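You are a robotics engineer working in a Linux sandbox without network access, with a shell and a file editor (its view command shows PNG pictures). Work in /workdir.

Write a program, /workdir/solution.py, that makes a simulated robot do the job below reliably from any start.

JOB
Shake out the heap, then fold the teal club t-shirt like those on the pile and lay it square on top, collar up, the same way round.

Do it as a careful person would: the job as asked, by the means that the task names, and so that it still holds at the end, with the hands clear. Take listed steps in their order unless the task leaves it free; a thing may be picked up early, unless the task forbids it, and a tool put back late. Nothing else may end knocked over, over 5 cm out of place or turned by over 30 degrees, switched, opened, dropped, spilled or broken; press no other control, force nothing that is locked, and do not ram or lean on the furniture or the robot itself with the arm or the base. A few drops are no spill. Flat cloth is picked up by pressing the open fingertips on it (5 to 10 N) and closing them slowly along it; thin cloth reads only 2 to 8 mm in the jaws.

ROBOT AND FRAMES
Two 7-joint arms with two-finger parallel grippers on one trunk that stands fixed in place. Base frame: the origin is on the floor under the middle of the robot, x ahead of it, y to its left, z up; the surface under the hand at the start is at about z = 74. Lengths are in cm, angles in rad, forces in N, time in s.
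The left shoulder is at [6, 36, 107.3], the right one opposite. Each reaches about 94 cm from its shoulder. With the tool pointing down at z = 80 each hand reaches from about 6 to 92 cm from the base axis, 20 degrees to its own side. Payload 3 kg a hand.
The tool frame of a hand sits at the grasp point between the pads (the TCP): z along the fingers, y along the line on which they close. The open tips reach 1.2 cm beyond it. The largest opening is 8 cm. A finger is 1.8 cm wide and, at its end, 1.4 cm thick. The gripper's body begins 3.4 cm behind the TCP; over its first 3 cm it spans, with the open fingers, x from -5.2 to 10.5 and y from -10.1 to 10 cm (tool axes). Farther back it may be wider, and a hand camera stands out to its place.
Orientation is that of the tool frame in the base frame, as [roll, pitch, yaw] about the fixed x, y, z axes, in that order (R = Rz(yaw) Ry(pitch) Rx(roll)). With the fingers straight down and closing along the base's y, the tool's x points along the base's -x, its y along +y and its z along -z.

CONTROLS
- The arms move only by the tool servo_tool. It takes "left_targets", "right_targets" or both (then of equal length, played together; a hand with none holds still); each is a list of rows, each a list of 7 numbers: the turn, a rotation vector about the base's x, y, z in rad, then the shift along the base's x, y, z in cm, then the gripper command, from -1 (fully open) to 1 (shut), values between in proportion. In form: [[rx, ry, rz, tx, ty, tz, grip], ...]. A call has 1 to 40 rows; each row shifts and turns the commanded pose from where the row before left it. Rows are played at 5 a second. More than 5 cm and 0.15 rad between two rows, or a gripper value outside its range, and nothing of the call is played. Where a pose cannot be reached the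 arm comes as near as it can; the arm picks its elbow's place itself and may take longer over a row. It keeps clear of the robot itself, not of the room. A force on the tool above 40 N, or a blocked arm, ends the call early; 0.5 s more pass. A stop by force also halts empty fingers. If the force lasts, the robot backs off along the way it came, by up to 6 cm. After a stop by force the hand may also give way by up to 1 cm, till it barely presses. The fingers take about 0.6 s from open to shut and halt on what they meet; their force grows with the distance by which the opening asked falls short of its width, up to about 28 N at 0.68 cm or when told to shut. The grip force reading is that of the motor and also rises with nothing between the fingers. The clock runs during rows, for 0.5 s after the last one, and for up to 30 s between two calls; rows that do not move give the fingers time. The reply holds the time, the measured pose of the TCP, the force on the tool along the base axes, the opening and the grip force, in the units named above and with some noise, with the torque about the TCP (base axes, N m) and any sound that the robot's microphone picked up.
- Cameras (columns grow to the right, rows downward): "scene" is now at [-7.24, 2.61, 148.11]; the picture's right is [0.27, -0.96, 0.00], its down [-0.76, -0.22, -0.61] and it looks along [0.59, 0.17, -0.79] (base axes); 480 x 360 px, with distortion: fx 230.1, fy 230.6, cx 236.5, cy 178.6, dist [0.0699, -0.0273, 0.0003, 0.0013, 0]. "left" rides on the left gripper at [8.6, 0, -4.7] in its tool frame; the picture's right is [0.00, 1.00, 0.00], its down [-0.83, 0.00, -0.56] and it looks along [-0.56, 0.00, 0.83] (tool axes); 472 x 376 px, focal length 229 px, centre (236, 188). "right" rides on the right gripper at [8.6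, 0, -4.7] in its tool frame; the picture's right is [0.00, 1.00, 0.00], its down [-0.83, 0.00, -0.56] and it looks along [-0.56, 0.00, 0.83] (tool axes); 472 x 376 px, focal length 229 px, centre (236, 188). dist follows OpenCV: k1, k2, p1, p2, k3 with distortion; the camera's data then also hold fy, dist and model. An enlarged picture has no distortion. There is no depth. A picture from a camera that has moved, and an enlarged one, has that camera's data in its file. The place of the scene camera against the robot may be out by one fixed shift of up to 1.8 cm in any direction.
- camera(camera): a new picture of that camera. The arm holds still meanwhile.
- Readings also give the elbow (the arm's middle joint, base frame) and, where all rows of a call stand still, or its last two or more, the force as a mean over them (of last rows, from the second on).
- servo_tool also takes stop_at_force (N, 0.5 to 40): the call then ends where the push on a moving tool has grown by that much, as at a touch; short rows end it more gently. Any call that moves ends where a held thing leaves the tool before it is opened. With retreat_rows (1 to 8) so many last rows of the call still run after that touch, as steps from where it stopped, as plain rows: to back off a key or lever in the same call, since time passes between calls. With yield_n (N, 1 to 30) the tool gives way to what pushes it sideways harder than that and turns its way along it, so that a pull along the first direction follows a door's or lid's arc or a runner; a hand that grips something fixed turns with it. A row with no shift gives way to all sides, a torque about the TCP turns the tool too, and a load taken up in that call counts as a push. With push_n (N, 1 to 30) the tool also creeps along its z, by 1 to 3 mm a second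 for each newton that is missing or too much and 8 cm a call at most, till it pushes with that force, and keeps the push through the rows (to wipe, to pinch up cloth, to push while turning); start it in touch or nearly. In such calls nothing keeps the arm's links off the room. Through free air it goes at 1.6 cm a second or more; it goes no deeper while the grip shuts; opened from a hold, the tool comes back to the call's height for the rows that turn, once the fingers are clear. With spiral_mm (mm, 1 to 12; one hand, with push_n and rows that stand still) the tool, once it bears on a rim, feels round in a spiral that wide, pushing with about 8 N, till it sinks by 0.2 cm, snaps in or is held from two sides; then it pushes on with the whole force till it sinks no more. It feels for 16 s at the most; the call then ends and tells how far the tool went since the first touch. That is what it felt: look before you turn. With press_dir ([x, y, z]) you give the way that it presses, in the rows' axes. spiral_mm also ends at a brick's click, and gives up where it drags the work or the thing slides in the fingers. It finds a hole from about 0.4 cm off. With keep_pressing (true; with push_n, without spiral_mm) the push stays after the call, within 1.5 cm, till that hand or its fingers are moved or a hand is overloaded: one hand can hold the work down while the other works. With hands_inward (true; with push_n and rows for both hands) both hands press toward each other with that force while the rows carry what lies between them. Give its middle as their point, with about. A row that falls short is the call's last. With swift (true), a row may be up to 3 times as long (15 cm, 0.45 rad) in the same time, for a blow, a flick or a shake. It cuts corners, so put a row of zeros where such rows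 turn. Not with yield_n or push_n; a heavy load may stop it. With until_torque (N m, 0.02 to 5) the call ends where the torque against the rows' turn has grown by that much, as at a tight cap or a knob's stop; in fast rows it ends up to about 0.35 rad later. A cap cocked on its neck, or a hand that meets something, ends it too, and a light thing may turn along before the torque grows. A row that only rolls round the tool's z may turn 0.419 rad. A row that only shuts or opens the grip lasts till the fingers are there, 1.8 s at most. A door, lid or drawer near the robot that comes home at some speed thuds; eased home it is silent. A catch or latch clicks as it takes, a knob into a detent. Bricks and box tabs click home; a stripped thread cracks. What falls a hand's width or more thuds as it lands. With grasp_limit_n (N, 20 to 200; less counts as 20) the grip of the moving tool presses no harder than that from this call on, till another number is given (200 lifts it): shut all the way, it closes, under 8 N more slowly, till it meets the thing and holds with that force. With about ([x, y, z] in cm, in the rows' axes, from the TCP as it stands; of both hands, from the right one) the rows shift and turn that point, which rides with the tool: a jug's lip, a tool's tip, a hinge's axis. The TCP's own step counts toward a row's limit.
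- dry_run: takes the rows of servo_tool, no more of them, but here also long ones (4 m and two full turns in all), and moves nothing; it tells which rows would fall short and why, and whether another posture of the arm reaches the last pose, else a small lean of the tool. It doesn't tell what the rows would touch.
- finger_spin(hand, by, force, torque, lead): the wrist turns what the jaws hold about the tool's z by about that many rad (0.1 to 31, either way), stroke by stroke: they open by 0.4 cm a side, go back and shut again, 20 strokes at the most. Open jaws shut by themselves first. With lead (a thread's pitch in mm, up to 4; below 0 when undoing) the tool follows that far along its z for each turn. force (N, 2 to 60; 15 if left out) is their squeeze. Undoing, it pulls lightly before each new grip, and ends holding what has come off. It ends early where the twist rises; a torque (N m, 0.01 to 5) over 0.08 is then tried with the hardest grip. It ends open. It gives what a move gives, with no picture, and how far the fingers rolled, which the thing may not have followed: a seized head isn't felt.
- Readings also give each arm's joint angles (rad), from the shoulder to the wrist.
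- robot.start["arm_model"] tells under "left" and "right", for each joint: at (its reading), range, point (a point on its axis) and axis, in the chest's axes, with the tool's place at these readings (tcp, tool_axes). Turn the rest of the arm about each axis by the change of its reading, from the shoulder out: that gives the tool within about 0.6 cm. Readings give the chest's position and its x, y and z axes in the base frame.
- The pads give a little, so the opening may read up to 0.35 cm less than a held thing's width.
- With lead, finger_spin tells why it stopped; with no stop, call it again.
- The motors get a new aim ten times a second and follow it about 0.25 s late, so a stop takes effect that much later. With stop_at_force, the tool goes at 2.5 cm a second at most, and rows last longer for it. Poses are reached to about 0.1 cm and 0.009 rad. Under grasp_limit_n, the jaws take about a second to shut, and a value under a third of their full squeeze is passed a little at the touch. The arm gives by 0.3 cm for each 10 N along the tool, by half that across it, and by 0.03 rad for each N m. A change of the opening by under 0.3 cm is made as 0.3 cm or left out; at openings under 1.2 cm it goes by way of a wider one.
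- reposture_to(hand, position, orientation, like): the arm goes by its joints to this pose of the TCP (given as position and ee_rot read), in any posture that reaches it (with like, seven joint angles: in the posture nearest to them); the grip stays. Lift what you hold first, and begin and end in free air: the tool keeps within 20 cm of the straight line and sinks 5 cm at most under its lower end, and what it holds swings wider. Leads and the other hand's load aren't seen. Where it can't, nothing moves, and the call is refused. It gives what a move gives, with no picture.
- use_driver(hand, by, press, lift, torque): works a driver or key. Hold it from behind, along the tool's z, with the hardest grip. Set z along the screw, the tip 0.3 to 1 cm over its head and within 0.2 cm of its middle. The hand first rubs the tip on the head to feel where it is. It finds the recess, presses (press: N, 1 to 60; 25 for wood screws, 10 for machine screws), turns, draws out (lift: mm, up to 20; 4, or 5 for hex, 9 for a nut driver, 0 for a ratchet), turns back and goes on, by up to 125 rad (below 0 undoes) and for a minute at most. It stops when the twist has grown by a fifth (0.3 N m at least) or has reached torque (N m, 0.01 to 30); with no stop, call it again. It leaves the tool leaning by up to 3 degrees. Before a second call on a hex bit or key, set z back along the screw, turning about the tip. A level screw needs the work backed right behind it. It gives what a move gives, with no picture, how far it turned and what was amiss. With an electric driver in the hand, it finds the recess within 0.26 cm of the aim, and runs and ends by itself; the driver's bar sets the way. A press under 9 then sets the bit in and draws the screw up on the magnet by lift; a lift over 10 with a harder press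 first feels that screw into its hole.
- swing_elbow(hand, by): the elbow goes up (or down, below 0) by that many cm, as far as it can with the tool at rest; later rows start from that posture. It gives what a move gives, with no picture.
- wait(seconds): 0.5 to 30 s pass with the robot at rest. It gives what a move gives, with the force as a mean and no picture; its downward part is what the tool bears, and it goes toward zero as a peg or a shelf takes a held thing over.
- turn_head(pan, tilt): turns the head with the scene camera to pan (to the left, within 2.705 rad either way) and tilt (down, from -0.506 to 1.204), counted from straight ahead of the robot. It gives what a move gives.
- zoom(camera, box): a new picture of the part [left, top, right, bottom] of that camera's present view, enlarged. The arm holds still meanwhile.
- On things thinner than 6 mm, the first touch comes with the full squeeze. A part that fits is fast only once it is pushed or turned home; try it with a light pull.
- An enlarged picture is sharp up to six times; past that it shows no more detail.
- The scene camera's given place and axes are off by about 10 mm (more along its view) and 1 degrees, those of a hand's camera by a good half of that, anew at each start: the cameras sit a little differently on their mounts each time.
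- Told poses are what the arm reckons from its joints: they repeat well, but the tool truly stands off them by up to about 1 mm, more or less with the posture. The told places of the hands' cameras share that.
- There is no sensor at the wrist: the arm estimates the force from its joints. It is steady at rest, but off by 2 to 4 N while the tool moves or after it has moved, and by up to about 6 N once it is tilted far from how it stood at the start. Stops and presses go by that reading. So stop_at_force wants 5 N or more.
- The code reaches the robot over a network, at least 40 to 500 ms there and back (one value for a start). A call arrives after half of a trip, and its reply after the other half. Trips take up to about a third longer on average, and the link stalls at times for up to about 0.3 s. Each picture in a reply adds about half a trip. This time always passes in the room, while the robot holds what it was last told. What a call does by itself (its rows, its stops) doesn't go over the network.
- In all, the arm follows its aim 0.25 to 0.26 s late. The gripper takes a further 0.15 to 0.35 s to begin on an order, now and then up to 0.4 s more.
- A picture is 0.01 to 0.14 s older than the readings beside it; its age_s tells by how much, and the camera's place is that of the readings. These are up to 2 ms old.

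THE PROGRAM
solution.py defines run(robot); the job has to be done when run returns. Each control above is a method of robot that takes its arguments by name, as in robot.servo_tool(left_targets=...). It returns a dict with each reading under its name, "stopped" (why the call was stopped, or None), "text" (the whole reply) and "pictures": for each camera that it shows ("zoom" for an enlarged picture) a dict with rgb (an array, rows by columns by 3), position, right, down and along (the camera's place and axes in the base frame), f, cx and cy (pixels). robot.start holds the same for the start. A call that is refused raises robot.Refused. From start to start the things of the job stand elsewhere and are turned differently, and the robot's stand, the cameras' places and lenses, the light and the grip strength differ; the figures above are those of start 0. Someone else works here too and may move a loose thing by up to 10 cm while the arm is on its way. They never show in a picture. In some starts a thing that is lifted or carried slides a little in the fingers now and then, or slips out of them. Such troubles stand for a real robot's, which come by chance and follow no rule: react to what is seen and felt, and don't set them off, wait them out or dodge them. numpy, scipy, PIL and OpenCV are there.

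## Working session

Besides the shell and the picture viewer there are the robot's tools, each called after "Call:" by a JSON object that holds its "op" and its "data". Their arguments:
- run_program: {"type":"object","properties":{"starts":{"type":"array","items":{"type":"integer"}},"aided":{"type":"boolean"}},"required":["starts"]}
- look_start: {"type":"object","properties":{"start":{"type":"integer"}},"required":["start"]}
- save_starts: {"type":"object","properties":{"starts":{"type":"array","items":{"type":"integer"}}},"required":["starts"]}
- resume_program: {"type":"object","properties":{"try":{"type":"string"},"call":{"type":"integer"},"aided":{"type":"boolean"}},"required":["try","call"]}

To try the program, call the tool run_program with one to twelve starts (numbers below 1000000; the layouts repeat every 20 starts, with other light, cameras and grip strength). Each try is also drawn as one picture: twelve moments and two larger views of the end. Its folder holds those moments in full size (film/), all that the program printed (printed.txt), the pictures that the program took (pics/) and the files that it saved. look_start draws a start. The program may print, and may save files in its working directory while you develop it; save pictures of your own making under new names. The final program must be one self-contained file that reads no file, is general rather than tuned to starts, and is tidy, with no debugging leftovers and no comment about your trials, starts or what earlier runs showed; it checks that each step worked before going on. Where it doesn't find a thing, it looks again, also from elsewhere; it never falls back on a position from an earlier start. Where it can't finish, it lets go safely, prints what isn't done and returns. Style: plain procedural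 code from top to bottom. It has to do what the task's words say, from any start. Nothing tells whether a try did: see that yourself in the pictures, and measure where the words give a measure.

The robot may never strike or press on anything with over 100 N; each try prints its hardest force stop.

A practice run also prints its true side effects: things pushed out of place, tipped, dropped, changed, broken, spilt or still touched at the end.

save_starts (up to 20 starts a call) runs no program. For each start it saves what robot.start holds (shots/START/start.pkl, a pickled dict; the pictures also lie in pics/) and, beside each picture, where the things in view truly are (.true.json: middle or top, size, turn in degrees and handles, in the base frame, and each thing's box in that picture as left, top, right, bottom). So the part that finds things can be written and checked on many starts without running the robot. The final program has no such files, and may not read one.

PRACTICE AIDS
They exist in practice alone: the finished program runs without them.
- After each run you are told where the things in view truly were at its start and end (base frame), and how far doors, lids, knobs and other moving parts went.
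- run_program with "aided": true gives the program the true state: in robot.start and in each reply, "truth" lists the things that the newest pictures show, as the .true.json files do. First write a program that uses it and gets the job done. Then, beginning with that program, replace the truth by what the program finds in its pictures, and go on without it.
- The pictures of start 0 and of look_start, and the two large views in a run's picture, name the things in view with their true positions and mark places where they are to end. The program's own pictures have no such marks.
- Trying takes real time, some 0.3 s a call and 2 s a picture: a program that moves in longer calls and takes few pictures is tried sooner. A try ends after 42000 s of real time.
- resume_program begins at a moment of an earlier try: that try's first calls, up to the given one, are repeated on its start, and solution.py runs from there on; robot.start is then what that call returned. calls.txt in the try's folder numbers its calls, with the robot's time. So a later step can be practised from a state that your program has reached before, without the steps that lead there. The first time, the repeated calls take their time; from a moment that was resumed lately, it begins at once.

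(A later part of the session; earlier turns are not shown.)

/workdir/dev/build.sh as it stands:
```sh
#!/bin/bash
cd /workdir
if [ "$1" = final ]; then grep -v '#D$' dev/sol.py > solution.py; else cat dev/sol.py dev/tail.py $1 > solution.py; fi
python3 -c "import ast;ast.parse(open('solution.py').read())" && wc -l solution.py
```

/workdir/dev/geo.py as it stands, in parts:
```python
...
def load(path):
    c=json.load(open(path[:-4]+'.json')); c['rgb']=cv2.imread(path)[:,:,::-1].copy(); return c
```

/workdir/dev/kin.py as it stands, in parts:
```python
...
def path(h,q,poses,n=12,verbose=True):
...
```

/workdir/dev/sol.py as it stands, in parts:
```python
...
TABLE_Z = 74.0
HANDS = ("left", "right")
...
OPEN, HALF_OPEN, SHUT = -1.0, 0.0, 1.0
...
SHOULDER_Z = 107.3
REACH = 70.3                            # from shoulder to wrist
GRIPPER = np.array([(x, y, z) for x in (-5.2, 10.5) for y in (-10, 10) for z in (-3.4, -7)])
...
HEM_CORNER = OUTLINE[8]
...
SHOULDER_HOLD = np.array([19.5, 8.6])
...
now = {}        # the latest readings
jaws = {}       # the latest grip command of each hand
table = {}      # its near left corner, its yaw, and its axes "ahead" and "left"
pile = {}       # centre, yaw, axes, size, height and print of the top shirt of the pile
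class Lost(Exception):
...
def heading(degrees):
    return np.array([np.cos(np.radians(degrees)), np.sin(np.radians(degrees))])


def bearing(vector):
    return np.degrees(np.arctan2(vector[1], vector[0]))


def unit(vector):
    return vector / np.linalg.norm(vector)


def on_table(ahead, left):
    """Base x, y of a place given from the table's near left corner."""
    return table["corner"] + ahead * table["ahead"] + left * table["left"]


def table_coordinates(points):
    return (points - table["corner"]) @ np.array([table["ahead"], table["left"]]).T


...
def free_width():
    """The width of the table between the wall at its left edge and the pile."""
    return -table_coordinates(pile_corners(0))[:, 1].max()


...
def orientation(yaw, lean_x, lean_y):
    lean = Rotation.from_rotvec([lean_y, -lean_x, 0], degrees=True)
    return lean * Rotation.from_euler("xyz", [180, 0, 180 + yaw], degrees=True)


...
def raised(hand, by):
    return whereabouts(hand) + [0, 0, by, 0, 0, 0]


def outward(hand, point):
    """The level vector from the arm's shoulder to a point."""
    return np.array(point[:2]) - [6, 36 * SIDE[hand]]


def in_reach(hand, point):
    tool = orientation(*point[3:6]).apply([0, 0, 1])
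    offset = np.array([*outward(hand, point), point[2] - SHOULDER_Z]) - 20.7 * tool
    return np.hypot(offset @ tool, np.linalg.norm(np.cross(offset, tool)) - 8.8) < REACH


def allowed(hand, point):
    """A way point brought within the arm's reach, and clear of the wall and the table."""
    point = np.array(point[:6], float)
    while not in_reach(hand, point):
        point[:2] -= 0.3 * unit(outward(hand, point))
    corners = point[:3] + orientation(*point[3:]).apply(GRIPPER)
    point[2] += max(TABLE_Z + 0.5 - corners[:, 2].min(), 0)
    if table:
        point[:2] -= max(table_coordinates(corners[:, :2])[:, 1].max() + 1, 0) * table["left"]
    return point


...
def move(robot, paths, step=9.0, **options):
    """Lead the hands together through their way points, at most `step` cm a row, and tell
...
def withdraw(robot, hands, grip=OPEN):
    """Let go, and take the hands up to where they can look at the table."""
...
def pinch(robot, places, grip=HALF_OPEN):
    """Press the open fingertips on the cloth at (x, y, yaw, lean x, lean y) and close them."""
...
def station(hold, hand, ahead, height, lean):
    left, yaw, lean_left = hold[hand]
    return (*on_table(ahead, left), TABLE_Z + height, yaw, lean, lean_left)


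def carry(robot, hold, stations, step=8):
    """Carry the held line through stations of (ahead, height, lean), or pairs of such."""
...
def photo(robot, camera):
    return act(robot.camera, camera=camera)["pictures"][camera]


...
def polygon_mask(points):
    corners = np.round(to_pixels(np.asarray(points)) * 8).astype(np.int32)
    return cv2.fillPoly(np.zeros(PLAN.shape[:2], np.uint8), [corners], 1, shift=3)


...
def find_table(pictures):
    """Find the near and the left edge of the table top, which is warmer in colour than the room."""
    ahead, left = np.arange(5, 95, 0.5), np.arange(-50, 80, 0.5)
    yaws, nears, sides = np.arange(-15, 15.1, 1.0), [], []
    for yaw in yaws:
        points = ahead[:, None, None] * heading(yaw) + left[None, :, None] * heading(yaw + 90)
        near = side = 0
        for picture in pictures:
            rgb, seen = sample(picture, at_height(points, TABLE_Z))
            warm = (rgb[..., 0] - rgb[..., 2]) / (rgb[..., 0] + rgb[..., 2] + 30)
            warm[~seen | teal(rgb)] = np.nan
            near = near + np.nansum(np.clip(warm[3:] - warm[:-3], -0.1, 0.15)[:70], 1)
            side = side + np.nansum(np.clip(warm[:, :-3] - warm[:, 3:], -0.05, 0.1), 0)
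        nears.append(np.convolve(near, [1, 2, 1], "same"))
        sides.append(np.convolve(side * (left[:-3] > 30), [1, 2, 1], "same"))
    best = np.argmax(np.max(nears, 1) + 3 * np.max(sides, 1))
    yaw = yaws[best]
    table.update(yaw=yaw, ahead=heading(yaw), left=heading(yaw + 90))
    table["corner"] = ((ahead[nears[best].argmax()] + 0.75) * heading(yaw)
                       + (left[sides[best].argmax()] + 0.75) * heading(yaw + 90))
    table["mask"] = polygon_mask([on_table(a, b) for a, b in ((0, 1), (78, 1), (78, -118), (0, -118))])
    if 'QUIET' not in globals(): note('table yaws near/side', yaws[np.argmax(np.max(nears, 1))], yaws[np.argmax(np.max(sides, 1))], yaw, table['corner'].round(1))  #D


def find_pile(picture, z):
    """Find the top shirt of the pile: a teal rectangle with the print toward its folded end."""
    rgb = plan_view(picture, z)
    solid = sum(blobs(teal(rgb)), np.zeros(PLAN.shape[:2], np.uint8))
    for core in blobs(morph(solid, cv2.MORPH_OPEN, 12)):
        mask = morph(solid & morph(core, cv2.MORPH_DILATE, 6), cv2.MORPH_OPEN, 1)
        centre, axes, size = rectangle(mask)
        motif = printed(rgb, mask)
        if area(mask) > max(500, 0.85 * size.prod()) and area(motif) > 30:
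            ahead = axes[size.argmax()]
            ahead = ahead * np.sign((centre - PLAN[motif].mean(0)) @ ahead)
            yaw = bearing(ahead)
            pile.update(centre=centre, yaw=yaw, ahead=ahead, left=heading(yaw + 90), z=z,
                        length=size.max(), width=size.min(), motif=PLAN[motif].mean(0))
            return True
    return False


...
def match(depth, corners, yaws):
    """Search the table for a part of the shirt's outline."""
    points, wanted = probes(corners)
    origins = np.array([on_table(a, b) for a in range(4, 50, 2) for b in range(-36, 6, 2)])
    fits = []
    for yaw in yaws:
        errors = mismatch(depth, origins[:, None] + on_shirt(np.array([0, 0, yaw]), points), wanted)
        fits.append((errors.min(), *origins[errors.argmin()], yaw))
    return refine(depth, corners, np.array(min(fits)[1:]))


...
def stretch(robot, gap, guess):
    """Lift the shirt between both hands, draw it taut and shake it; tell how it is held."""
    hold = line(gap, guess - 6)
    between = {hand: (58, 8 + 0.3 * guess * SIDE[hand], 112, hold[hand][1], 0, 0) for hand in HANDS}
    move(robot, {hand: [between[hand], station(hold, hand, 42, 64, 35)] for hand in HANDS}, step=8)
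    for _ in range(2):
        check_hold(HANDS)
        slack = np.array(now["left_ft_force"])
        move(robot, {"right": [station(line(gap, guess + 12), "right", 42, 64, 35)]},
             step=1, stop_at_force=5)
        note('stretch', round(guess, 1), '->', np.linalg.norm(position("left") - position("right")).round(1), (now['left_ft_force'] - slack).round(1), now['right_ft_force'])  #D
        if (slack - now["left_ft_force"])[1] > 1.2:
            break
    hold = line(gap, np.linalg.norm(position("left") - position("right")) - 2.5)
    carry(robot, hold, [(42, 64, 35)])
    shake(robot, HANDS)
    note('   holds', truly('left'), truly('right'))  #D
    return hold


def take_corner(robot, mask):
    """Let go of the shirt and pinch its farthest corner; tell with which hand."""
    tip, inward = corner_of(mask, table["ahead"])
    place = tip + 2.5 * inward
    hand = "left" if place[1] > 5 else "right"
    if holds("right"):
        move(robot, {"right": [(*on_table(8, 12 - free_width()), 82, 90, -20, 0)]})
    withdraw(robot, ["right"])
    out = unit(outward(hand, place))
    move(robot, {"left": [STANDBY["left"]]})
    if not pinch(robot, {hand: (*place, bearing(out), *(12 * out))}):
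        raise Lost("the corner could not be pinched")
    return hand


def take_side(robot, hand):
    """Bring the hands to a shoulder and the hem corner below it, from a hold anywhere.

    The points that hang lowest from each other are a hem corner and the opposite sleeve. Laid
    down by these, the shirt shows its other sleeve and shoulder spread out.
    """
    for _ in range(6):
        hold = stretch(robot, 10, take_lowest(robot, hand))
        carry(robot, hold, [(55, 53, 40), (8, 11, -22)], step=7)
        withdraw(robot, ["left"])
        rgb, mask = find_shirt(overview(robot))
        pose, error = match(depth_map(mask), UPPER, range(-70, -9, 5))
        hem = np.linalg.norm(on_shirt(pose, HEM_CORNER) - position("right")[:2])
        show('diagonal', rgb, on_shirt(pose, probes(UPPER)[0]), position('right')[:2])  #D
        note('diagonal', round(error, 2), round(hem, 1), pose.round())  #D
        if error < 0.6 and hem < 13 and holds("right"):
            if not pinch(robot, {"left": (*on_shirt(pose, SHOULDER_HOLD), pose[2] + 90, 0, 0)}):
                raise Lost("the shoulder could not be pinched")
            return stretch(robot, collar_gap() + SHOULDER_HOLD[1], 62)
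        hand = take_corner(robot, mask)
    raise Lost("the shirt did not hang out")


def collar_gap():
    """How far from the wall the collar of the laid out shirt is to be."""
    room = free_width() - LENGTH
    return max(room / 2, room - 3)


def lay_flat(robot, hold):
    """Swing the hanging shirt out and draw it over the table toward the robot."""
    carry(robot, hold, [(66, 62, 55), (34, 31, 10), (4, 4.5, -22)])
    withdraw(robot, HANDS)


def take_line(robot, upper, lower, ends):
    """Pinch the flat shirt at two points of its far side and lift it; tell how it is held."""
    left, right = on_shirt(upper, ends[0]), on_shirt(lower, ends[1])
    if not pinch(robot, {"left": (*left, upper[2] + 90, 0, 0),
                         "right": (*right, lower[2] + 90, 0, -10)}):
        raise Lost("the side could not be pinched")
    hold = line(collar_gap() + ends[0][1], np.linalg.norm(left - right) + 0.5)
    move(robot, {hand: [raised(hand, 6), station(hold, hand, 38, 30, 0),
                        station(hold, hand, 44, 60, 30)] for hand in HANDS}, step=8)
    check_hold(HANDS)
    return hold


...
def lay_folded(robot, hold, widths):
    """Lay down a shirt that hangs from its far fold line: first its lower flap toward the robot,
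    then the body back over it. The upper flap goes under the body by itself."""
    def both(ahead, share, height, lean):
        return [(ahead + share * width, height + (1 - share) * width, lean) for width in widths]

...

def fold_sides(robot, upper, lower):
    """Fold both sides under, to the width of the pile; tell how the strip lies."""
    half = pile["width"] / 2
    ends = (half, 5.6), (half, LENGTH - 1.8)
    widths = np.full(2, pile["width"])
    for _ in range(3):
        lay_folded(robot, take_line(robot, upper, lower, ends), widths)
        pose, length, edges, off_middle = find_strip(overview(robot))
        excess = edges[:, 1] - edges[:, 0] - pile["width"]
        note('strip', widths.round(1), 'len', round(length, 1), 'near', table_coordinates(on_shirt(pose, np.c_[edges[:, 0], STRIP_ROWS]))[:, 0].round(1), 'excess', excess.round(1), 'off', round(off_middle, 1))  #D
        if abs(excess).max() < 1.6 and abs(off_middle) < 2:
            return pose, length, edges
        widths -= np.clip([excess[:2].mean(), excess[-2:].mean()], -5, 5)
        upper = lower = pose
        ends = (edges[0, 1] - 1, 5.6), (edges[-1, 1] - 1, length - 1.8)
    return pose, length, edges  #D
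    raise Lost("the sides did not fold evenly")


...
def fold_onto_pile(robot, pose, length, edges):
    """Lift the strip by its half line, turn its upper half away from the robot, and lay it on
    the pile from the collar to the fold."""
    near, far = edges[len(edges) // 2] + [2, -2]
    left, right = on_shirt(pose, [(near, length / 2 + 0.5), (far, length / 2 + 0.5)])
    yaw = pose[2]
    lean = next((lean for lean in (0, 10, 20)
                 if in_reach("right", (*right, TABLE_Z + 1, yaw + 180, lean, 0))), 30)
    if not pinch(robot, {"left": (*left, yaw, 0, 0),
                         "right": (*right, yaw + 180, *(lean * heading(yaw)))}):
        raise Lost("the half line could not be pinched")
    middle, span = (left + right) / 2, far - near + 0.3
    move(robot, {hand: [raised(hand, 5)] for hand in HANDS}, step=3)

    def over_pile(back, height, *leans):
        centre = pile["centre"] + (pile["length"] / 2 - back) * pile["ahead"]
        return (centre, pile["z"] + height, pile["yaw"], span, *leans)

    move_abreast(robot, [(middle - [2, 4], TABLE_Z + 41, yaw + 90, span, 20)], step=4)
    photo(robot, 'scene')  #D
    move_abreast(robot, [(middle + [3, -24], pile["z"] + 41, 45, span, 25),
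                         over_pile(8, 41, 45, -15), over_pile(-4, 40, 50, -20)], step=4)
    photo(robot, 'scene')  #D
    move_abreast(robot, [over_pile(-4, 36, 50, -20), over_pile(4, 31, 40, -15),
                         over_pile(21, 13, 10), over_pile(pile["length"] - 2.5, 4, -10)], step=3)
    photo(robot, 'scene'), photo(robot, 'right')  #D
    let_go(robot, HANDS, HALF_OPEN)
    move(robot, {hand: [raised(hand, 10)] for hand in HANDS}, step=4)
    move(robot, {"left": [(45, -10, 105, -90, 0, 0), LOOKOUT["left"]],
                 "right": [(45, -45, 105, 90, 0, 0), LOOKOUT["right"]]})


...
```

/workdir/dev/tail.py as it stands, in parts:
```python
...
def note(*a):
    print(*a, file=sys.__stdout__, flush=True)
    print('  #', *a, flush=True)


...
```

```bash
cd /workdir && cat > dev/fake.py <<'E'
"""offline rehearsal: kinematics only, scripted masks"""
import sys; sys.path.insert(0,'dev')
import numpy as np, cv2, traceback, kin, glob, geo
from scipy.spatial.transform import Rotation as Rot
src=open('dev/sol.py').read(); G={'traceback':traceback,'T_LIMIT':1e9,'note':lambda *a:V and print(*a),'show':lambda *a:None,'truly':lambda h:None,'QUIET':1}
exec(compile(src,'sol','exec'),G)
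class Fake:
    Refused=Exception
    def __init__(s):
        s.q={h:np.array(kin.AM[h]['at']) for h in ('left','right')}; s.g={'left':-1,'right':-1}; s.t=0; s.start=s.read(); s.worst={}
    def read(s):
        r={'stopped':None,'t':round(s.t,1)}
        for h in s.q:
            x,R,P,A=kin.fk(h,s.q[h]); r[h+'_position']=x; r[h+'_ee_rot']=Rot.from_matrix(R).as_euler('xyz'); r[h+'_width']=.4 if s.g[h]==1 else 8; r[h+'_ft_force']=np.array([0,-s.t,0.])
        return r
    def servo_tool(s,**k):
        who='/'.join(f.name for f in traceback.extract_stack()[3:-2] if f.name not in('move','play','run','carry','move_abreast'))
        tr={}
        for h in s.q:
            rows=k.get(h+'_targets')
            if not rows: continue
            if k.get('stop_at_force'): rows=rows[:9]
            x,R,_,_=kin.fk(h,s.q[h]); e=0;q4=0;wall=-99;lim=9; tr[h]=[]
            for r in rows:
                m=3 if k.get('swift') else 1
                assert np.linalg.norm(r[:3])<=.15*m and np.linalg.norm(r[3:6])<=5*m,(who,r)
                x=x+r[3:6]; R=Rot.from_rotvec(r[:3]).as_matrix()@R; s.g[h]=r[6]
                s.q[h],ep,er=kin.ik(h,x,R,s.q[h]); e=max(e,ep+30*er); q4=max(q4,s.q[h][3])
                P=kin.fk(h,s.q[h])[2]; tr[h].append(np.vstack([np.linspace(P[3],P[4],6),P[6],x]))
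                if G['table']: wall=max(wall,G['table_coordinates'](P[:,:2])[:,1].max())
                lo,hi=np.array(kin.AM[h]['range']).T; d=np.minimum(s.q[h]-lo,hi-s.q[h]); d[3]=9
                if d.min()<lim: lim,j=d.min(),d.argmin()+1
            if e>.5 or q4>3.0 or wall>-6.5 or lim<.1: print(f'   {who} {h} err {e:.1f} q4 {q4:.2f} wall {wall:.1f} lim {lim:.2f} j{j} end',x.round())
        if len(tr)==2:
            d=min(np.linalg.norm(a[:,None]-b[None],axis=2).min() for a,b in zip(*tr.values()))
            if d<20: print(f'   {who} arms {d:.0f}')
        s.t+=len(rows or k['left_targets'])*.2+.8
        return s.read()
    def turn_head(s,**k): return s.read()
    def camera(s,camera): return {'pictures':{camera:None}}
full=np.vstack([G['OUTLINE'][1:-1],(G['OUTLINE'][2:-1]*[-1,1])[::-1]])
def paint(poly,motif=None):
    m=G['polygon_mask'](poly); rgb=np.zeros(m.shape+(3,),np.float32)+[150,120,80]; rgb[m>0]=[40,80,80]
    if motif is not None: rgb[G['polygon_mask'](motif)>0]=[200,190,160]
    return rgb.astype(np.float32),m
def script(picture,z=0):
    who=[f.name for f in traceback.extract_stack()]; ot=G['on_table']; osh=G['on_shirt']; yaw=G['table']['yaw']; n[who[-2]]=n.get(who[-2],0)+1
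    box=np.array([(-5,21),(5,21),(5,32),(-5,32)])
    if 'grab_heap' in who: return paint(np.array([(36,0),(56,0),(56,20),(36,20)]))
    if 'take_tip' in who:
        d=1 if G['jaws']['right']==1 else -1
        return paint(np.array([(52,5),(46,5-20*d),(58,5-20*d)]))
    if 'take_side' in who:
        if n['take_side']==1: return paint([ot(5,-10),ot(38,-55),ot(5,-74)])
        p=np.array([0,0,yaw-41.]); p[:2]=G['position']('right')[:2]-osh(p,G['HEM_CORNER']); return paint(osh(p,full))
    if 'turn_print_up' in who:
        p=np.array([*ot(26,-G['collar_gap']()),yaw]); return paint(osh(p,full),osh(p,box) if n['turn_print_up']>1 else None)
    p=np.array([*ot(29,-G['collar_gap']()),yaw]); w=14+2*(n['find_strip']==1)
    return paint(osh(p,[(-w,0),(w,0),(w,69.5),(-w,69.5)]),osh(p,box))
G['find_shirt']=script; G['hanging_length']=lambda *a:[40,76,76,76,76][min(n.get('take_tip',0),4)]
G['look_at_pile']=lambda *a:(G['polygon_mask'](G['pile_corners'](0)),G['pile']['motif'])
V=len(sys.argv)>2
for s in map(int,sys.argv[1].split(',')):
    d=glob.glob(f'runs/00[78]_start{s}')[0]; Ls=sorted(glob.glob(d+'/pics/*_left.png')); Rs=sorted(glob.glob(d+'/pics/*_right.png'))
    L=geo.load(Ls[1]); R=[geo.load(f) for f in Rs[1:4]]
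    def survey(robot):
        G['move'](robot,{h:[G['LOOKOUT'][h]] for h in G['HANDS']}); G['find_table']([L,R[0]]); G['find_pile'](R[0],78); print('start',s,G['table']['yaw'],G['table']['corner'].round(),G['pile']['centre'].round(),round(G['free_width']()))
    G['survey']=survey; n={}; G['table'].clear()
    f=Fake(); G['run'](f); print('   t',round(f.t))
E
python3 dev/fake.py 0 v 2>&1 | cut -c1-200; python3 dev/fake.py 1,3,9,10 | cut -c1-200
```

```text
start 0 6.0 [21. 56.] [ 51. -33.] 78
hang right 40 true None
   trail arms 19
pinch take_tip {'l': ([51.9, 2.8, 76.5], 0.4)}
hang left 76 true None
pinch take_tip {'r': ([51.9, 7.0, 76.5], 0.4)}
stretch 76 -> 78.2 [ 0.  -2.6  0. ] [  0.  -40.2   0. ]
   holds None None
diagonal 0.89 12.1 [ 34.  32. -15.]
pinch take_corner {'l': ([60.9, 5.5, 76.4], 0.4)}
hang left 76 true None
pinch take_tip {'r': ([51.9, 7.0, 76.5], 0.4)}
stretch 76 -> 78.2 [ 0.  -2.6  0. ] [  0.  -82.6   0. ]
   holds None None
diagonal 0.07 0.1 [ 59.  41. -35.]
pinch take_side {'l': ([70.1, 22.8, 76.5], 0.4)}
stretch 62 -> 65.0 [ 0.  -2.6  0. ] [   0.  -103.8    0. ]
   holds None None
    left err 0.1 q4 3.03 wall -13.3 lim 0.43 j7 end [26. 42. 78.]
   withdraw/let_go left err 0.0 q4 3.03 wall -14.4 lim 0.43 j7 end [26. 42. 79.]
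   withdraw left err 2.1 q4 3.04 wall -14.5 lim 0.60 j7 end [ 50.  18. 120.]
flat 0.06 0.05 [47.1 52.9  5.9] [46.6 52.6  6.4] print 0.0
pinch take_line {'l': ([67.4, 46.3, 76.5], 0.4), 'r': ([74.5, -11.7, 76.5], 0.4)}
   lay_flat left err 0.1 q4 3.03 wall -12.3 lim 0.41 j7 end [26. 42. 78.]
   lay_flat/withdraw/let_go left err 0.0 q4 3.03 wall -14.2 lim 0.41 j7 end [26. 42. 79.]
   lay_flat/withdraw left err 1.9 q4 3.04 wall -14.6 lim 0.72 j7 end [ 50.  18. 120.]
flat 0.06 0.05 [47.1 52.9  5.9] [46.6 52.6  6.4] print 115.4375
pinch take_line {'l': ([61.1, 48.7, 76.5], 0.4), 'r': ([67.5, -12.7, 76.5], 0.4)}
   lay_folded left err 0.0 q4 2.81 wall -5.3 lim 0.24 j7 end [55. 48. 81.]
   lay_folded left err 0.0 q4 2.05 wall -4.9 lim 0.24 j7 end [63. 49. 77.]
   lay_folded/withdraw/let_go left err 0.0 q4 1.75 wall -5.1 lim 0.27 j7 end [63. 49. 77.]
   lay_folded/withdraw left err 0.0 q4 2.04 wall -5.7 lim 0.28 j7 end [ 50.  18. 120.]
strip [26.9 26.9] len 69.9 near [12.9 12.9 12.9 12.9 12.9 12.9 12.9] excess [5.3 5.3 5.3 5.3 5.3 5.3 5.3] off 0.0
pinch take_line {'l': ([65.6, 49.3, 76.5], 0.4), 'r': ([72.1, -12.4, 76.5], 0.4)}
   lay_folded left err 0.0 q4 2.17 wall -6.3 lim 0.26 j7 end [58. 48. 77.]
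   lay_folded/withdraw/let_go left err 0.0 q4 1.96 wall -6.3 lim 0.27 j7 end [58. 48. 77.]
strip [21.9 21.9] len 69.8 near [15.  15.  15.  14.9 14.9 15.  15. ] excess [1.3 1.2 1.2 1.2 1.2 1.2 1.2] off 0.0
pile moved [0. 0.]
   pinch arms 9
   pinch arms 11
pinch fold_onto_pile {'l': ([41.7, 16.8, 76.5], 0.4), 'r': ([64.8, 19.2, 76.3], 0.4)}
    arms 11
    arms 10
    arms 11
placed [0. 0.] [[51.0, -33.2], [34.2, 26.9]]
   t 197
start 1 1.0 [21. 55.] [ 43. -32.] 74
   trail arms 19
    left err 0.4 q4 3.04 wall -10.7 lim 0.55 j7 end [25. 44. 78.]
   withdraw/let_go left err 0.0 q4 3.04 wall -10.9 lim 0.55 j7 end [25. 44. 79.]
   withdraw left err 3.2 q4 3.04 wall -10.5 lim 0.68 j7 end [ 50.  18. 120.]
   lay_flat left err 0.2 q4 3.04 wall -10.7 lim 0.53 j7 end [25. 44. 78.]
   lay_flat/withdraw/let_go left err 0.0 q4 3.04 wall -10.9 lim 0.53 j7 end [25. 44. 79.]
   lay_flat/withdraw left err 3.1 q4 3.04 wall -10.6 lim 0.81 j7 end [ 50.  18. 120.]
   take_line/pinch left err 0.0 q4 2.22 wall -5.8 lim 0.31 j7 end [60. 48. 76.]
   take_line/pinch left err 0.0 q4 2.13 wall -5.8 lim 0.31 j7 end [60. 48. 77.]
   lay_folded left err 0.0 q4 2.82 wall -4.2 lim 0.31 j7 end [55. 48. 81.]
   lay_folded left err 0.0 q4 2.08 wall -3.8 lim 0.31 j7 end [63. 48. 77.]
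   lay_folded/withdraw/let_go left err 0.0 q4 1.78 wall -3.8 lim 0.32 j7 end [63. 48. 77.]
   lay_folded/withdraw left err 0.0 q4 2.06 wall -4.6 lim 0.35 j7 end [ 50.  18. 120.]
   take_line/pinch left err 0.0 q4 2.09 wall -6.4 lim 0.35 j7 end [65. 48. 76.]
   take_line/pinch left err 0.0 q4 1.96 wall -6.4 lim 0.35 j7 end [65. 48. 77.]
   lay_folded left err 0.0 q4 2.89 wall -5.2 lim 0.33 j7 end [51. 48. 80.]
   lay_folded left err 0.0 q4 2.19 wall -4.5 lim 0.32 j7 end [58. 48. 77.]
   lay_folded/withdraw/let_go left err 0.0 q4 1.99 wall -4.6 lim 0.33 j7 end [58. 48. 77.]
   lay_folded/withdraw left err 0.0 q4 2.25 wall -5.4 lim 0.36 j7 end [ 50.  18. 120.]
   pinch arms 18
    right err 2.8 q4 3.04 wall -82.3 lim 0.68 j6 end [ 29. -45.  82.]
Starting over: the arms were held up
   let_go right err 0.0 q4 3.04 wall -82.3 lim 1.01 j6 end [ 30. -45.  83.]
    right err 0.1 q4 3.03 wall -70.5 lim 0.86 j2 end [ 55. -28. 108.]
   take_lowest/hang left err 0.1 q4 2.16 wall -5.4 lim 0.49 j3 end [ 55.   3. 161.]
   take_lowest/hang/shake left err 0.0 q4 1.66 wall -4.7 lim 0.56 j3 end [ 55.   3. 161.]
   take_lowest/trail left err 0.1 q4 2.01 wall 5.5 lim 0.54 j3 end [ 56.  33. 128.]
   take_lowest/hang left err 0.0 q4 2.08 wall 5.1 lim 0.65 j3 end [ 55.  20. 114.]
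   take_lowest/hang left err 0.0 q4 2.18 wall 5.5 lim 0.85 j2 end [ 55.  36. 108.]
   take_lowest/trail left err 0.0 q4 2.26 wall 5.5 lim 0.85 j2 end [ 52.  23. 106.]
   take_lowest/take_tip/pinch left err 0.0 q4 2.28 wall 0.6 lim 0.80 j2 end [52.  3. 76.]
   stretch left err 0.0 q4 2.24 wall -2.1 lim 0.65 j3 end [ 63.  45. 138.]
   stretch left err 0.0 q4 1.76 wall -2.4 lim 0.65 j3 end [ 63.  45. 138.]
   stretch/shake left err 0.0 q4 2.02 wall -0.2 lim 0.66 j3 end [ 63.  45. 138.]
    left err 0.0 q4 2.90 wall 0.5 lim 0.76 j1 end [29. 45. 85.]
   withdraw/let_go left err 0.0 q4 2.90 wall 0.1 lim 0.83 j1 end [29. 45. 85.]
   withdraw left err 0.1 q4 2.90 wall 6.3 lim 0.62 j1 end [ 50.  18. 120.]
    left err 0.1 q4 3.01 wall -10.7 lim 0.23 j1 end [25. 44. 78.]
   withdraw/let_go left err 0.0 q4 3.01 wall -11.0 lim 1.01 j3 end [25. 44. 79.]
   withdraw left err 0.2 q4 3.04 wall -11.0 lim 0.86 j2 end [ 50.  18. 120.]
   pinch arms 18
    right err 2.7 q4 3.04 wall -82.2 lim 0.68 j6 end [ 29. -45.  82.]
Starting over: the arms were held up
   let_go right err 0.0 q4 3.04 wall -82.2 lim 1.02 j6 end [ 30. -45.  83.]
    right err 0.1 q4 3.03 wall -70.4 lim 0.86 j2 end [ 55. -28. 108.]
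    left err 0.0 q4 3.00 wall -14.2 lim 0.79 j1 end [29. 45. 85.]
   withdraw/let_go left err 0.0 q4 3.00 wall -14.2 lim 1.26 j6 end [29. 45. 85.]
   withdraw left err 0.1 q4 3.00 wall -14.2 lim 1.05 j2 end [ 50.  18. 120.]
    left err 0.1 q4 3.01 wall -10.7 lim 0.24 j1 end [25. 44. 78.]
   withdraw/let_go left err 0.0 q4 3.01 wall -11.0 lim 1.01 j3 end [25. 44. 79.]
   withdraw left err 0.2 q4 3.04 wall -11.0 lim 0.86 j2 end [ 50.  18. 120.]
   pinch arms 18
    right err 2.7 q4 3.04 wall -82.2 lim 0.68 j6 end [ 29. -45.  82.]
Starting over: the arms were held up
   let_go right err 0.0 q4 3.04 wall -82.2 lim 1.02 j6 end [ 30. -45.  83.]
    right err 0.1 q4 3.03 wall -70.4 lim 0.86 j2 end [ 55. -28. 108.]
    left err 0.0 q4 3.00 wall -14.2 lim 0.79 j1 end [29. 45. 85.]
   withdraw/let_go left err 0.0 q4 3.00 wall -14.2 lim 1.26 j6 end [29. 45. 85.]
   withdraw left err 0.1 q4 3.00 wall -14.2 lim 1.05 j2 end [ 50.  18. 120.]
    left err 0.1 q4 3.01 wall -10.7 lim 0.24 j1 end [25. 44. 78.]
   withdraw/let_go left err 0.0 q4 3.01 wall -11.0 lim 1.01 j3 end [25. 44. 79.]
   withdraw left err 0.2 q4 3.04 wall -11.0 lim 0.86 j2 end [ 50.  18. 120.]
   pinch arms 18
    right err 2.7 q4 3.04 wall -82.2 lim 0.68 j6 end [ 29. -45.  82.]
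Starting over: the arms were held up
   let_go right err 0.0 q4 3.04 wall -82.2 lim 1.02 j6 end [ 30. -45.  83.]
    right err 0.1 q4 3.03 wall -70.4 lim 0.86 j2 end [ 55. -28. 108.]
    left err 0.0 q4 3.00 wall -14.2 lim 0.79 j1 end [29. 45. 85.]
   withdraw/let_go left err 0.0 q4 3.00 wall -14.2 lim 1.26 j6 end [29. 45. 85.]
   withdraw left err 0.1 q4 3.00 wall -14.2 lim 1.05 j2 end [ 50.  18. 120.]
    left err 0.1 q4 3.01 wall -10.7 lim 0.24 j1 end [25. 44. 78.]
   withdraw/let_go left err 0.0 q4 3.01 wall -11.0 lim 1.01 j3 end [25. 44. 79.]
   withdraw left err 0.2 q4 3.04 wall -11.0 lim 0.86 j2 end [ 50.  18. 120.]
   pinch arms 18
    right err 2.7 q4 3.04 wall -82.2 lim 0.68 j6 end [ 29. -45.  82.]
Starting over: the arms were held up
   let_go right err 0.0 q4 3.04 wall -82.2 lim 1.02 j6 end [ 30. -45.  83.]
    right err 0.1 q4 3.03 wall -70.4 lim 0.86 j2 end [ 55. -28. 108.]
    left err 0.0 q4 3.00 wall -14.2 lim 0.79 j1 end [29. 45. 85.]
   withdraw/let_go left err 0.0 q4 3.00 wall -14.2 lim 1.26 j6 end [29. 45. 85.]
   withdraw left err 0.1 q4 3.00 wall -14.2 lim 1.05 j2 end [ 50.  18. 120.]
    left err 0.1 q4 3.01 wall -10.7 lim 0.24 j1 end [25. 44. 78.]
   withdraw/let_go left err 0.0 q4 3.01 wall -11.0 lim 1.01 j3 end [25. 44. 79.]
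   withdraw left err 0.2 q4 3.04 wall -11.0 lim 0.86 j2 end [ 50.  18. 120.]
   pinch arms 18
    right err 2.7 q4 3.04 wall -82.2 lim 0.68 j6 end [ 29. -45.  82.]
Starting over: the arms were held up
   t 734
start 3 7.0 [17. 58.] [ 48. -30.] 76
   trail arms 19
    left err 0.1 q4 3.04 wall -14.1 lim 1.12 j6 end [26. 49. 85.]
   withdraw/let_go left err 0.0 q4 3.04 wall -14.5 lim 1.34 j6 end [26. 49. 85.]
   withdraw left err 1.1 q4 3.04 wall -14.4 lim 1.13 j2 end [ 50.  18. 120.]
    left err 0.7 q4 3.04 wall -14.1 lim 1.12 j6 end [26. 49. 85.]
   withdraw/let_go left err 0.0 q4 3.04 wall -14.5 lim 1.31 j6 end [26. 49. 85.]
   withdraw left err 1.1 q4 3.04 wall -14.4 lim 1.13 j2 end [ 50.  18. 120.]
    left err 5.0 q4 3.04 wall -11.4 lim 0.45 j7 end [22. 46. 78.]
Starting over: the arms were held up
   take_lowest/hang left err 1.0 q4 3.04 wall -15.0 lim 0.79 j7 end [ 55.   3. 161.]
    left err 0.0 q4 3.04 wall -14.1 lim 1.12 j6 end [26. 49. 85.]
   withdraw/let_go left err 0.0 q4 3.04 wall -14.5 lim 1.35 j6 end [26. 49. 85.]
   withdraw left err 1.0 q4 3.04 wall -14.5 lim 1.13 j2 end [ 50.  18. 120.]
    left err 5.0 q4 3.04 wall -11.5 lim 0.45 j7 end [22. 46. 78.]
Starting over: the arms were held up
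   take_lowest/hang left err 0.6 q4 3.04 wall -14.6 lim 0.72 j7 end [ 55.   3. 161.]
    left err 0.0 q4 3.02 wall -13.3 lim 1.11 j6 end [26. 49. 85.]
   withdraw/let_go left err 0.0 q4 3.02 wall -14.5 lim 1.45 j2 end [26. 49. 85.]
   withdraw left err 0.0 q4 3.02 wall -10.1 lim 1.07 j2 end [ 50.  18. 120.]
    left err 4.9 q4 3.04 wall -9.8 lim 0.34 j7 end [22. 46. 78.]
Starting over: the arms were held up
   take_lowest/hang left err 0.1 q4 3.03 wall -7.1 lim 0.56 j7 end [ 55.   3. 161.]
   take_lowest/trail left err 0.0 q4 2.02 wall 2.4 lim 0.91 j1 end [ 56.  33. 128.]
   take_lowest/hang left err 0.0 q4 2.09 wall 1.6 lim 0.96 j2 end [ 55.  20. 114.]
   take_lowest/hang left err 0.0 q4 2.20 wall 0.1 lim 1.03 j2 end [ 55.  36. 108.]
   take_lowest/trail left err 0.0 q4 2.29 wall 0.1 lim 1.03 j2 end [ 52.  23. 106.]
   take_lowest/take_tip/pinch left err 0.1 q4 2.31 wall -7.1 lim 0.00 j1 end [52.  3. 76.]
   take_lowest/take_tip/pinch left err 0.0 q4 2.04 wall -16.3 lim 0.00 j1 end [52.  3. 77.]
   stretch left err 0.0 q4 2.23 wall -0.2 lim 0.23 j1 end [ 60.  52. 138.]
   stretch left err 0.0 q4 1.83 wall -0.2 lim 1.01 j2 end [ 60.  52. 138.]
   stretch/shake left err 0.0 q4 2.08 wall 0.9 lim 0.94 j2 end [ 60.  52. 138.]
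    left err 0.1 q4 2.98 wall -1.5 lim 0.98 j2 end [26. 49. 85.]
   withdraw/let_go left err 0.0 q4 2.98 wall -3.6 lim 1.15 j2 end [26. 49. 85.]
   withdraw left err 0.0 q4 2.99 wall 0.4 lim 0.86 j2 end [ 50.  18. 120.]
    left err 0.3 q4 3.04 wall -11.4 lim 0.77 j3 end [22. 46. 78.]
   withdraw/let_go left err 0.0 q4 3.04 wall -12.9 lim 1.18 j6 end [23. 46. 79.]
   withdraw left err 1.3 q4 3.04 wall -13.1 lim 0.50 j2 end [ 50.  18. 120.]
   lay_flat left err 0.1 q4 3.02 wall -11.4 lim 0.88 j3 end [22. 46. 78.]
   lay_flat/withdraw/let_go left err 0.0 q4 3.02 wall -12.9 lim 1.11 j2 end [22. 46. 79.]
   lay_flat/withdraw left err 1.4 q4 3.04 wall -13.1 lim 0.49 j2 end [ 50.  18. 120.]
   pinch arms 5
   pinch arms 8
    arms 8
    arms 9
    arms 12
    arms 19
   t 395
start 9 -7.0 [33. 51.] [ 44. -34.] 68
   trail arms 18
   take_line/pinch left err 0.0 q4 1.93 wall -6.2 lim 0.74 j7 end [71. 40. 76.]
   take_line/pinch left err 0.0 q4 1.76 wall -6.2 lim 0.76 j7 end [71. 40. 77.]
   take_line left err 0.0 q4 1.82 wall -6.2 lim 0.72 j7 end [ 76.  40. 134.]
   lay_folded left err 0.0 q4 2.61 wall -6.1 lim 0.71 j7 end [ 38.  44. 100.]
   lay_folded left err 0.0 q4 2.54 wall -6.1 lim 0.73 j7 end [66. 41. 81.]
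   lay_folded left err 0.0 q4 1.68 wall -6.1 lim 0.71 j2 end [74. 40. 77.]
   lay_folded/withdraw/let_go left err 0.0 q4 1.26 wall -6.1 lim 0.71 j2 end [74. 40. 77.]
   lay_folded/withdraw left err 0.0 q4 1.72 wall -6.1 lim 0.67 j7 end [ 50.  18. 120.]
   take_line/pinch left err 0.1 q4 1.84 wall -6.2 lim 0.80 j7 end [76. 40. 76.]
   take_line/pinch left err 0.0 q4 1.55 wall -6.2 lim 0.82 j7 end [76. 40. 76.]
   take_line left err 0.0 q4 1.75 wall -6.2 lim 0.74 j7 end [ 76.  40. 134.]
   lay_folded left err 0.0 q4 2.66 wall -6.1 lim 0.68 j7 end [38. 44. 95.]
   lay_folded left err 0.0 q4 2.60 wall -6.1 lim 0.70 j7 end [62. 41. 80.]
   lay_folded left err 0.0 q4 1.82 wall -6.1 lim 0.82 j7 end [69. 40. 77.]
   lay_folded/withdraw/let_go left err 0.0 q4 1.56 wall -6.1 lim 0.82 j7 end [69. 40. 77.]
   lay_folded/withdraw left err 0.0 q4 1.84 wall -6.1 lim 0.70 j7 end [ 50.  18. 120.]
   pinch arms 15
   pinch arms 16
    arms 16
    arms 13
    arms 13
    right err 0.5 q4 3.04 wall -75.3 lim 0.85 j6 end [ 29. -45.  82.]
   let_go right err 0.0 q4 3.04 wall -76.9 lim 1.10 j6 end [ 29. -45.  82.]
    right err 0.4 q4 3.04 wall -67.5 lim 0.81 j2 end [ 29. -45.  92.]
   t 195
start 10 -6.0 [30. 51.] [ 42. -40.] 75
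   trail arms 19
    right err 0.0 q4 2.97 wall -89.4 lim 0.08 j1 end [ 26. -52.  92.]
   t 196
```

```bash
cd /workdir && python3 - <<'E'
s=open('dev/sol.py').read()
def rep(a,b,n=1):
    global s
    assert s.count(a)>=1,a
    s=s.replace(a,b)
rep('''table = {}      # its near left corner, its yaw, and its axes "ahead" and "left"''','''table = {}      # its outline, the wall at its left, and the corner, yaw and axes of the work place''')
rep('''given from the table's near left corner."""''','''given from the near left corner of the work place."""''')
rep('''REACH = 70.3                            # from shoulder to wrist''','''REACH = (22.5, 70.5)                    # least and most from shoulder to wrist
NEAREST_X = 28.0                        # nearer than this the arms are too folded to work''')
rep('''def in_reach(hand, point):
    tool''','''def arm_length(hand, point):
    """How far from the shoulder the wrist is at a way point."""
    tool''')
rep(" - 8.8) < REACH"," - 8.8)")
rep('''    while not in_reach(hand, point):
        point[:2] -= 0.3 * unit(outward(hand, point))
''','''    while arm_length(hand, point) > REACH[1]:
        point[:2] -= 0.3 * unit(outward(hand, point))
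    while arm_length(hand, point) < REACH[0]:
        point[0] += 0.3
''')
rep('''        point[:2] -= max(table_coordinates(corners[:, :2])[:, 1].max() + 1, 0) * table["left"]
''','''        normal, distance = table["wall"]
        point[:2] -= max((corners[:, :2] @ normal).max() + 1 - distance, 0) * normal
''')
a=s.index('    yaw = yaws[best]\n'); b=s.index('def find_pile(')
s=s[:a]+'''    forward, normal = heading(yaws[best]), heading(yaws[best] + 90)
    near, side = ahead[nears[best].argmax()] + 0.75, left[sides[best].argmax()] + 0.75
    outline = [(near + a) * forward + (side + b) * normal
               for a, b in ((0, 1), (78, 1), (78, -118), (0, -118))]
    ends = [np.maximum((near + 3) * forward + (side - b) * normal, [NEAREST_X, -np.inf])
            for b in (0, 72)]
    yaw = bearing(ends[0] - ends[1]) - 90
    to_wall = side - (ends[0] + 18 * heading(yaw)) @ normal
    table.update(mask=polygon_mask(outline), wall=(normal, side), yaw=yaw, ahead=heading(yaw),
                 left=heading(yaw + 90), corner=ends[0] + to_wall * heading(yaw + 90))
    if 'QUIET' not in globals(): note('table', yaws[best], outline[0].round(1), 'work', round(yaw, 1), table['corner'].round(1))  #D


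'''+s[b:]
rep('''    """Find the near and the left edge of the table top, which is warmer in colour than the room."""''','''    """Find the near and the left edge of the table top, which is warmer in colour than the room,
    and lay out the work place as near to the robot as the table and the arms allow."""''')
rep("for a in range(4, 50, 2)","for a in range(0, 46, 2)")
rep("42, 64, 35","36, 64, 35")
rep("[(55, 53, 40), (8, 11, -22)]","[(51, 53, 40), (4, 11, -22)]")
rep("on_table(8, 12 - free_width())","on_table(5, 12 - free_width())")
rep("[(66, 62, 55), (34, 31, 10), (4, 4.5, -22)]","[(62, 62, 55), (30, 31, 10), (0.5, 4.5, -22)]")
rep('''    move(robot, {hand: [raised(hand, 6), station(hold, hand, 38, 30, 0),
                        station(hold, hand, 44, 60, 30)] for hand in HANDS}, step=8)''','''    move(robot, {hand: [raised(hand, 6), station(hold, hand, 30, 30, 0),
                        station(hold, hand, 30, 60, 20)] for hand in HANDS}, step=7)''')
a=s.index('    def both(ahead, share'); b=s.index('def fold_sides(')
s=s[:a]+'''    def both(ahead, height, lean, laid=0.0):
        return [(ahead + laid * width, height + (1 - laid) * width, lean) for width in widths]

    carry(robot, hold, [both(29, 24, 10)] * 4 + [both(-1, -1, -25)], step=3.5)
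    photo(robot, 'right')  #D
    carry(robot, hold, [both(3, -1, -20, 0.1), both(2, -1, -15, 0.7)], step=3.5)
    photo(robot, 'right')  #D
    carry(robot, hold, [both(2, 2.6, -18, 1)], step=2.5)
    photo(robot, 'right')  #D
    withdraw(robot, HANDS, HALF_OPEN)


'''+s[b:]
rep('''    lean = next((lean for lean in (0, 10, 20)
                 if in_reach("right", (*right, TABLE_Z + 1, yaw + 180, lean, 0))), 30)
    if not pinch(robot, {"left": (*left, yaw, 0, 0),
                         "right": (*right, yaw + 180, *(lean * heading(yaw)))}):''','''    lean = np.clip((np.linalg.norm(outward("right", right)) - 77) * 4, 0, 15) * heading(yaw)
    if not pinch(robot, {"left": (*left, yaw, *lean), "right": (*right, yaw + 180, *lean)}):''')
rep("(middle - [2, 4], TABLE_Z + 41, yaw + 90, span, 20)","(middle + [2, -4], TABLE_Z + 41, yaw + 90, span, 10)")
rep("(middle + [3, -24], pile","(middle + [8, -24], pile")
rep("over_pile(21, 13, 10), over_pile(pile[\"length\"] - 2.5, 4, -10)]","over_pile(21, 13, 5), over_pile(pile[\"length\"] - 2.5, 4, -20)]")
open('dev/sol.py','w').write(s)
f=open('dev/fake.py').read()
f=f.replace("ot(26,-G","ot(22,-G").replace("ot(29,-G","ot(16,-G").replace("w=14+2*(n['find_strip']==1)","w=13.5").replace("wall=max(wall,G['table_coordinates'](P[:,:2])[:,1].max())","wall=max(wall,(P[:,:2]@G['table']['wall'][0]).max()-G['table']['wall'][1])").replace("q4>3.0 or wall>-6.5","q4>3.02 or wall>-5.5")
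open('dev/fake.py','w').write(f)
E
python3 dev/fake.py 0,1,2,3,8,9,10,13 2>&1| cut -c1-200 | head -70
```

```text
start 0 2.4387475126432037 [28. 58.] [ 51. -33.] 77
   trail arms 19
   pinch arms 18
   pinch arms 18
    arms 18
    arms 13
    arms 13
   t 179
start 1 0.0 [28. 56.] [ 43. -32.] 74
   trail arms 19
   t 179
start 2 2.17914272416175 [28. 57.] [ 51. -32.] 76
   trail arms 19
   t 179
start 3 0.4745623562011616 [28. 61.] [ 48. -30.] 75
   trail arms 19
   pinch arms 17
   pinch arms 19
    arms 18
    left err 0.0 q4 3.02 wall -4.3 lim 0.83 j6 end [ 34.  19. 115.]
    arms 15
    left err 0.1 q4 2.60 wall -4.6 lim 0.92 j6 end [ 68. -15. 118.]
    arms 15
   t 180
start 8 -8.0 [38. 56.] [ 45. -36.] 76
   trail arms 19
   t 177
start 9 -6.153181093416606 [36. 51.] [ 44. -34.] 69
   trail arms 18
   t 179
start 10 -3.8122312050440286 [33. 50.] [ 42. -40.] 76
   trail arms 19
   t 178
start 13 -0.5442494135880764 [29. 53.] [ 45. -39.] 78
   trail arms 19
   t 178
```

```bash
cd /workdir && cat > dev/x_arm.py <<'E'


def job(robot):
    global holds, pinch, TABLE_Z, photo
    now.update(robot.start)
    jaws.update(left=OPEN, right=OPEN)
    survey(robot)
    holds = lambda hand: True
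    photo = lambda *a: None

    def pinch(robot, places, grip=0):
        return move(robot, {h: [(*([p[0], p[1], TABLE_Z] + a * orientation(*p[2:]).apply([0, 0, -1])), *p[2:]) for a in (11, 11, 5, 3.5)] for h, p in places.items()})
    pose = np.array([*on_table(22, -collar_gap()), table["yaw"]])
    for step in range(3):
        try:
            if step == 0:
                lay_flat(robot, take_line(robot, pose, pose, (SHOULDER_HOLD, HEM_CORNER - 2)))
            if step == 1:
                lay_folded(robot, take_line(robot, pose, pose, ((14, 5.6), (14, 67.7))), np.full(2, 27.6))
            if step == 2:
                TABLE_Z += 15
                fold_onto_pile(robot, np.array([*on_table(17, -collar_gap()), table["yaw"]]), 69.5, np.tile([-14., 14], (7, 1)))
        except Lost as e:
            note('LOST', step, e)
E
dev/build.sh dev/x_arm.py
```

```text
910 solution.py
```

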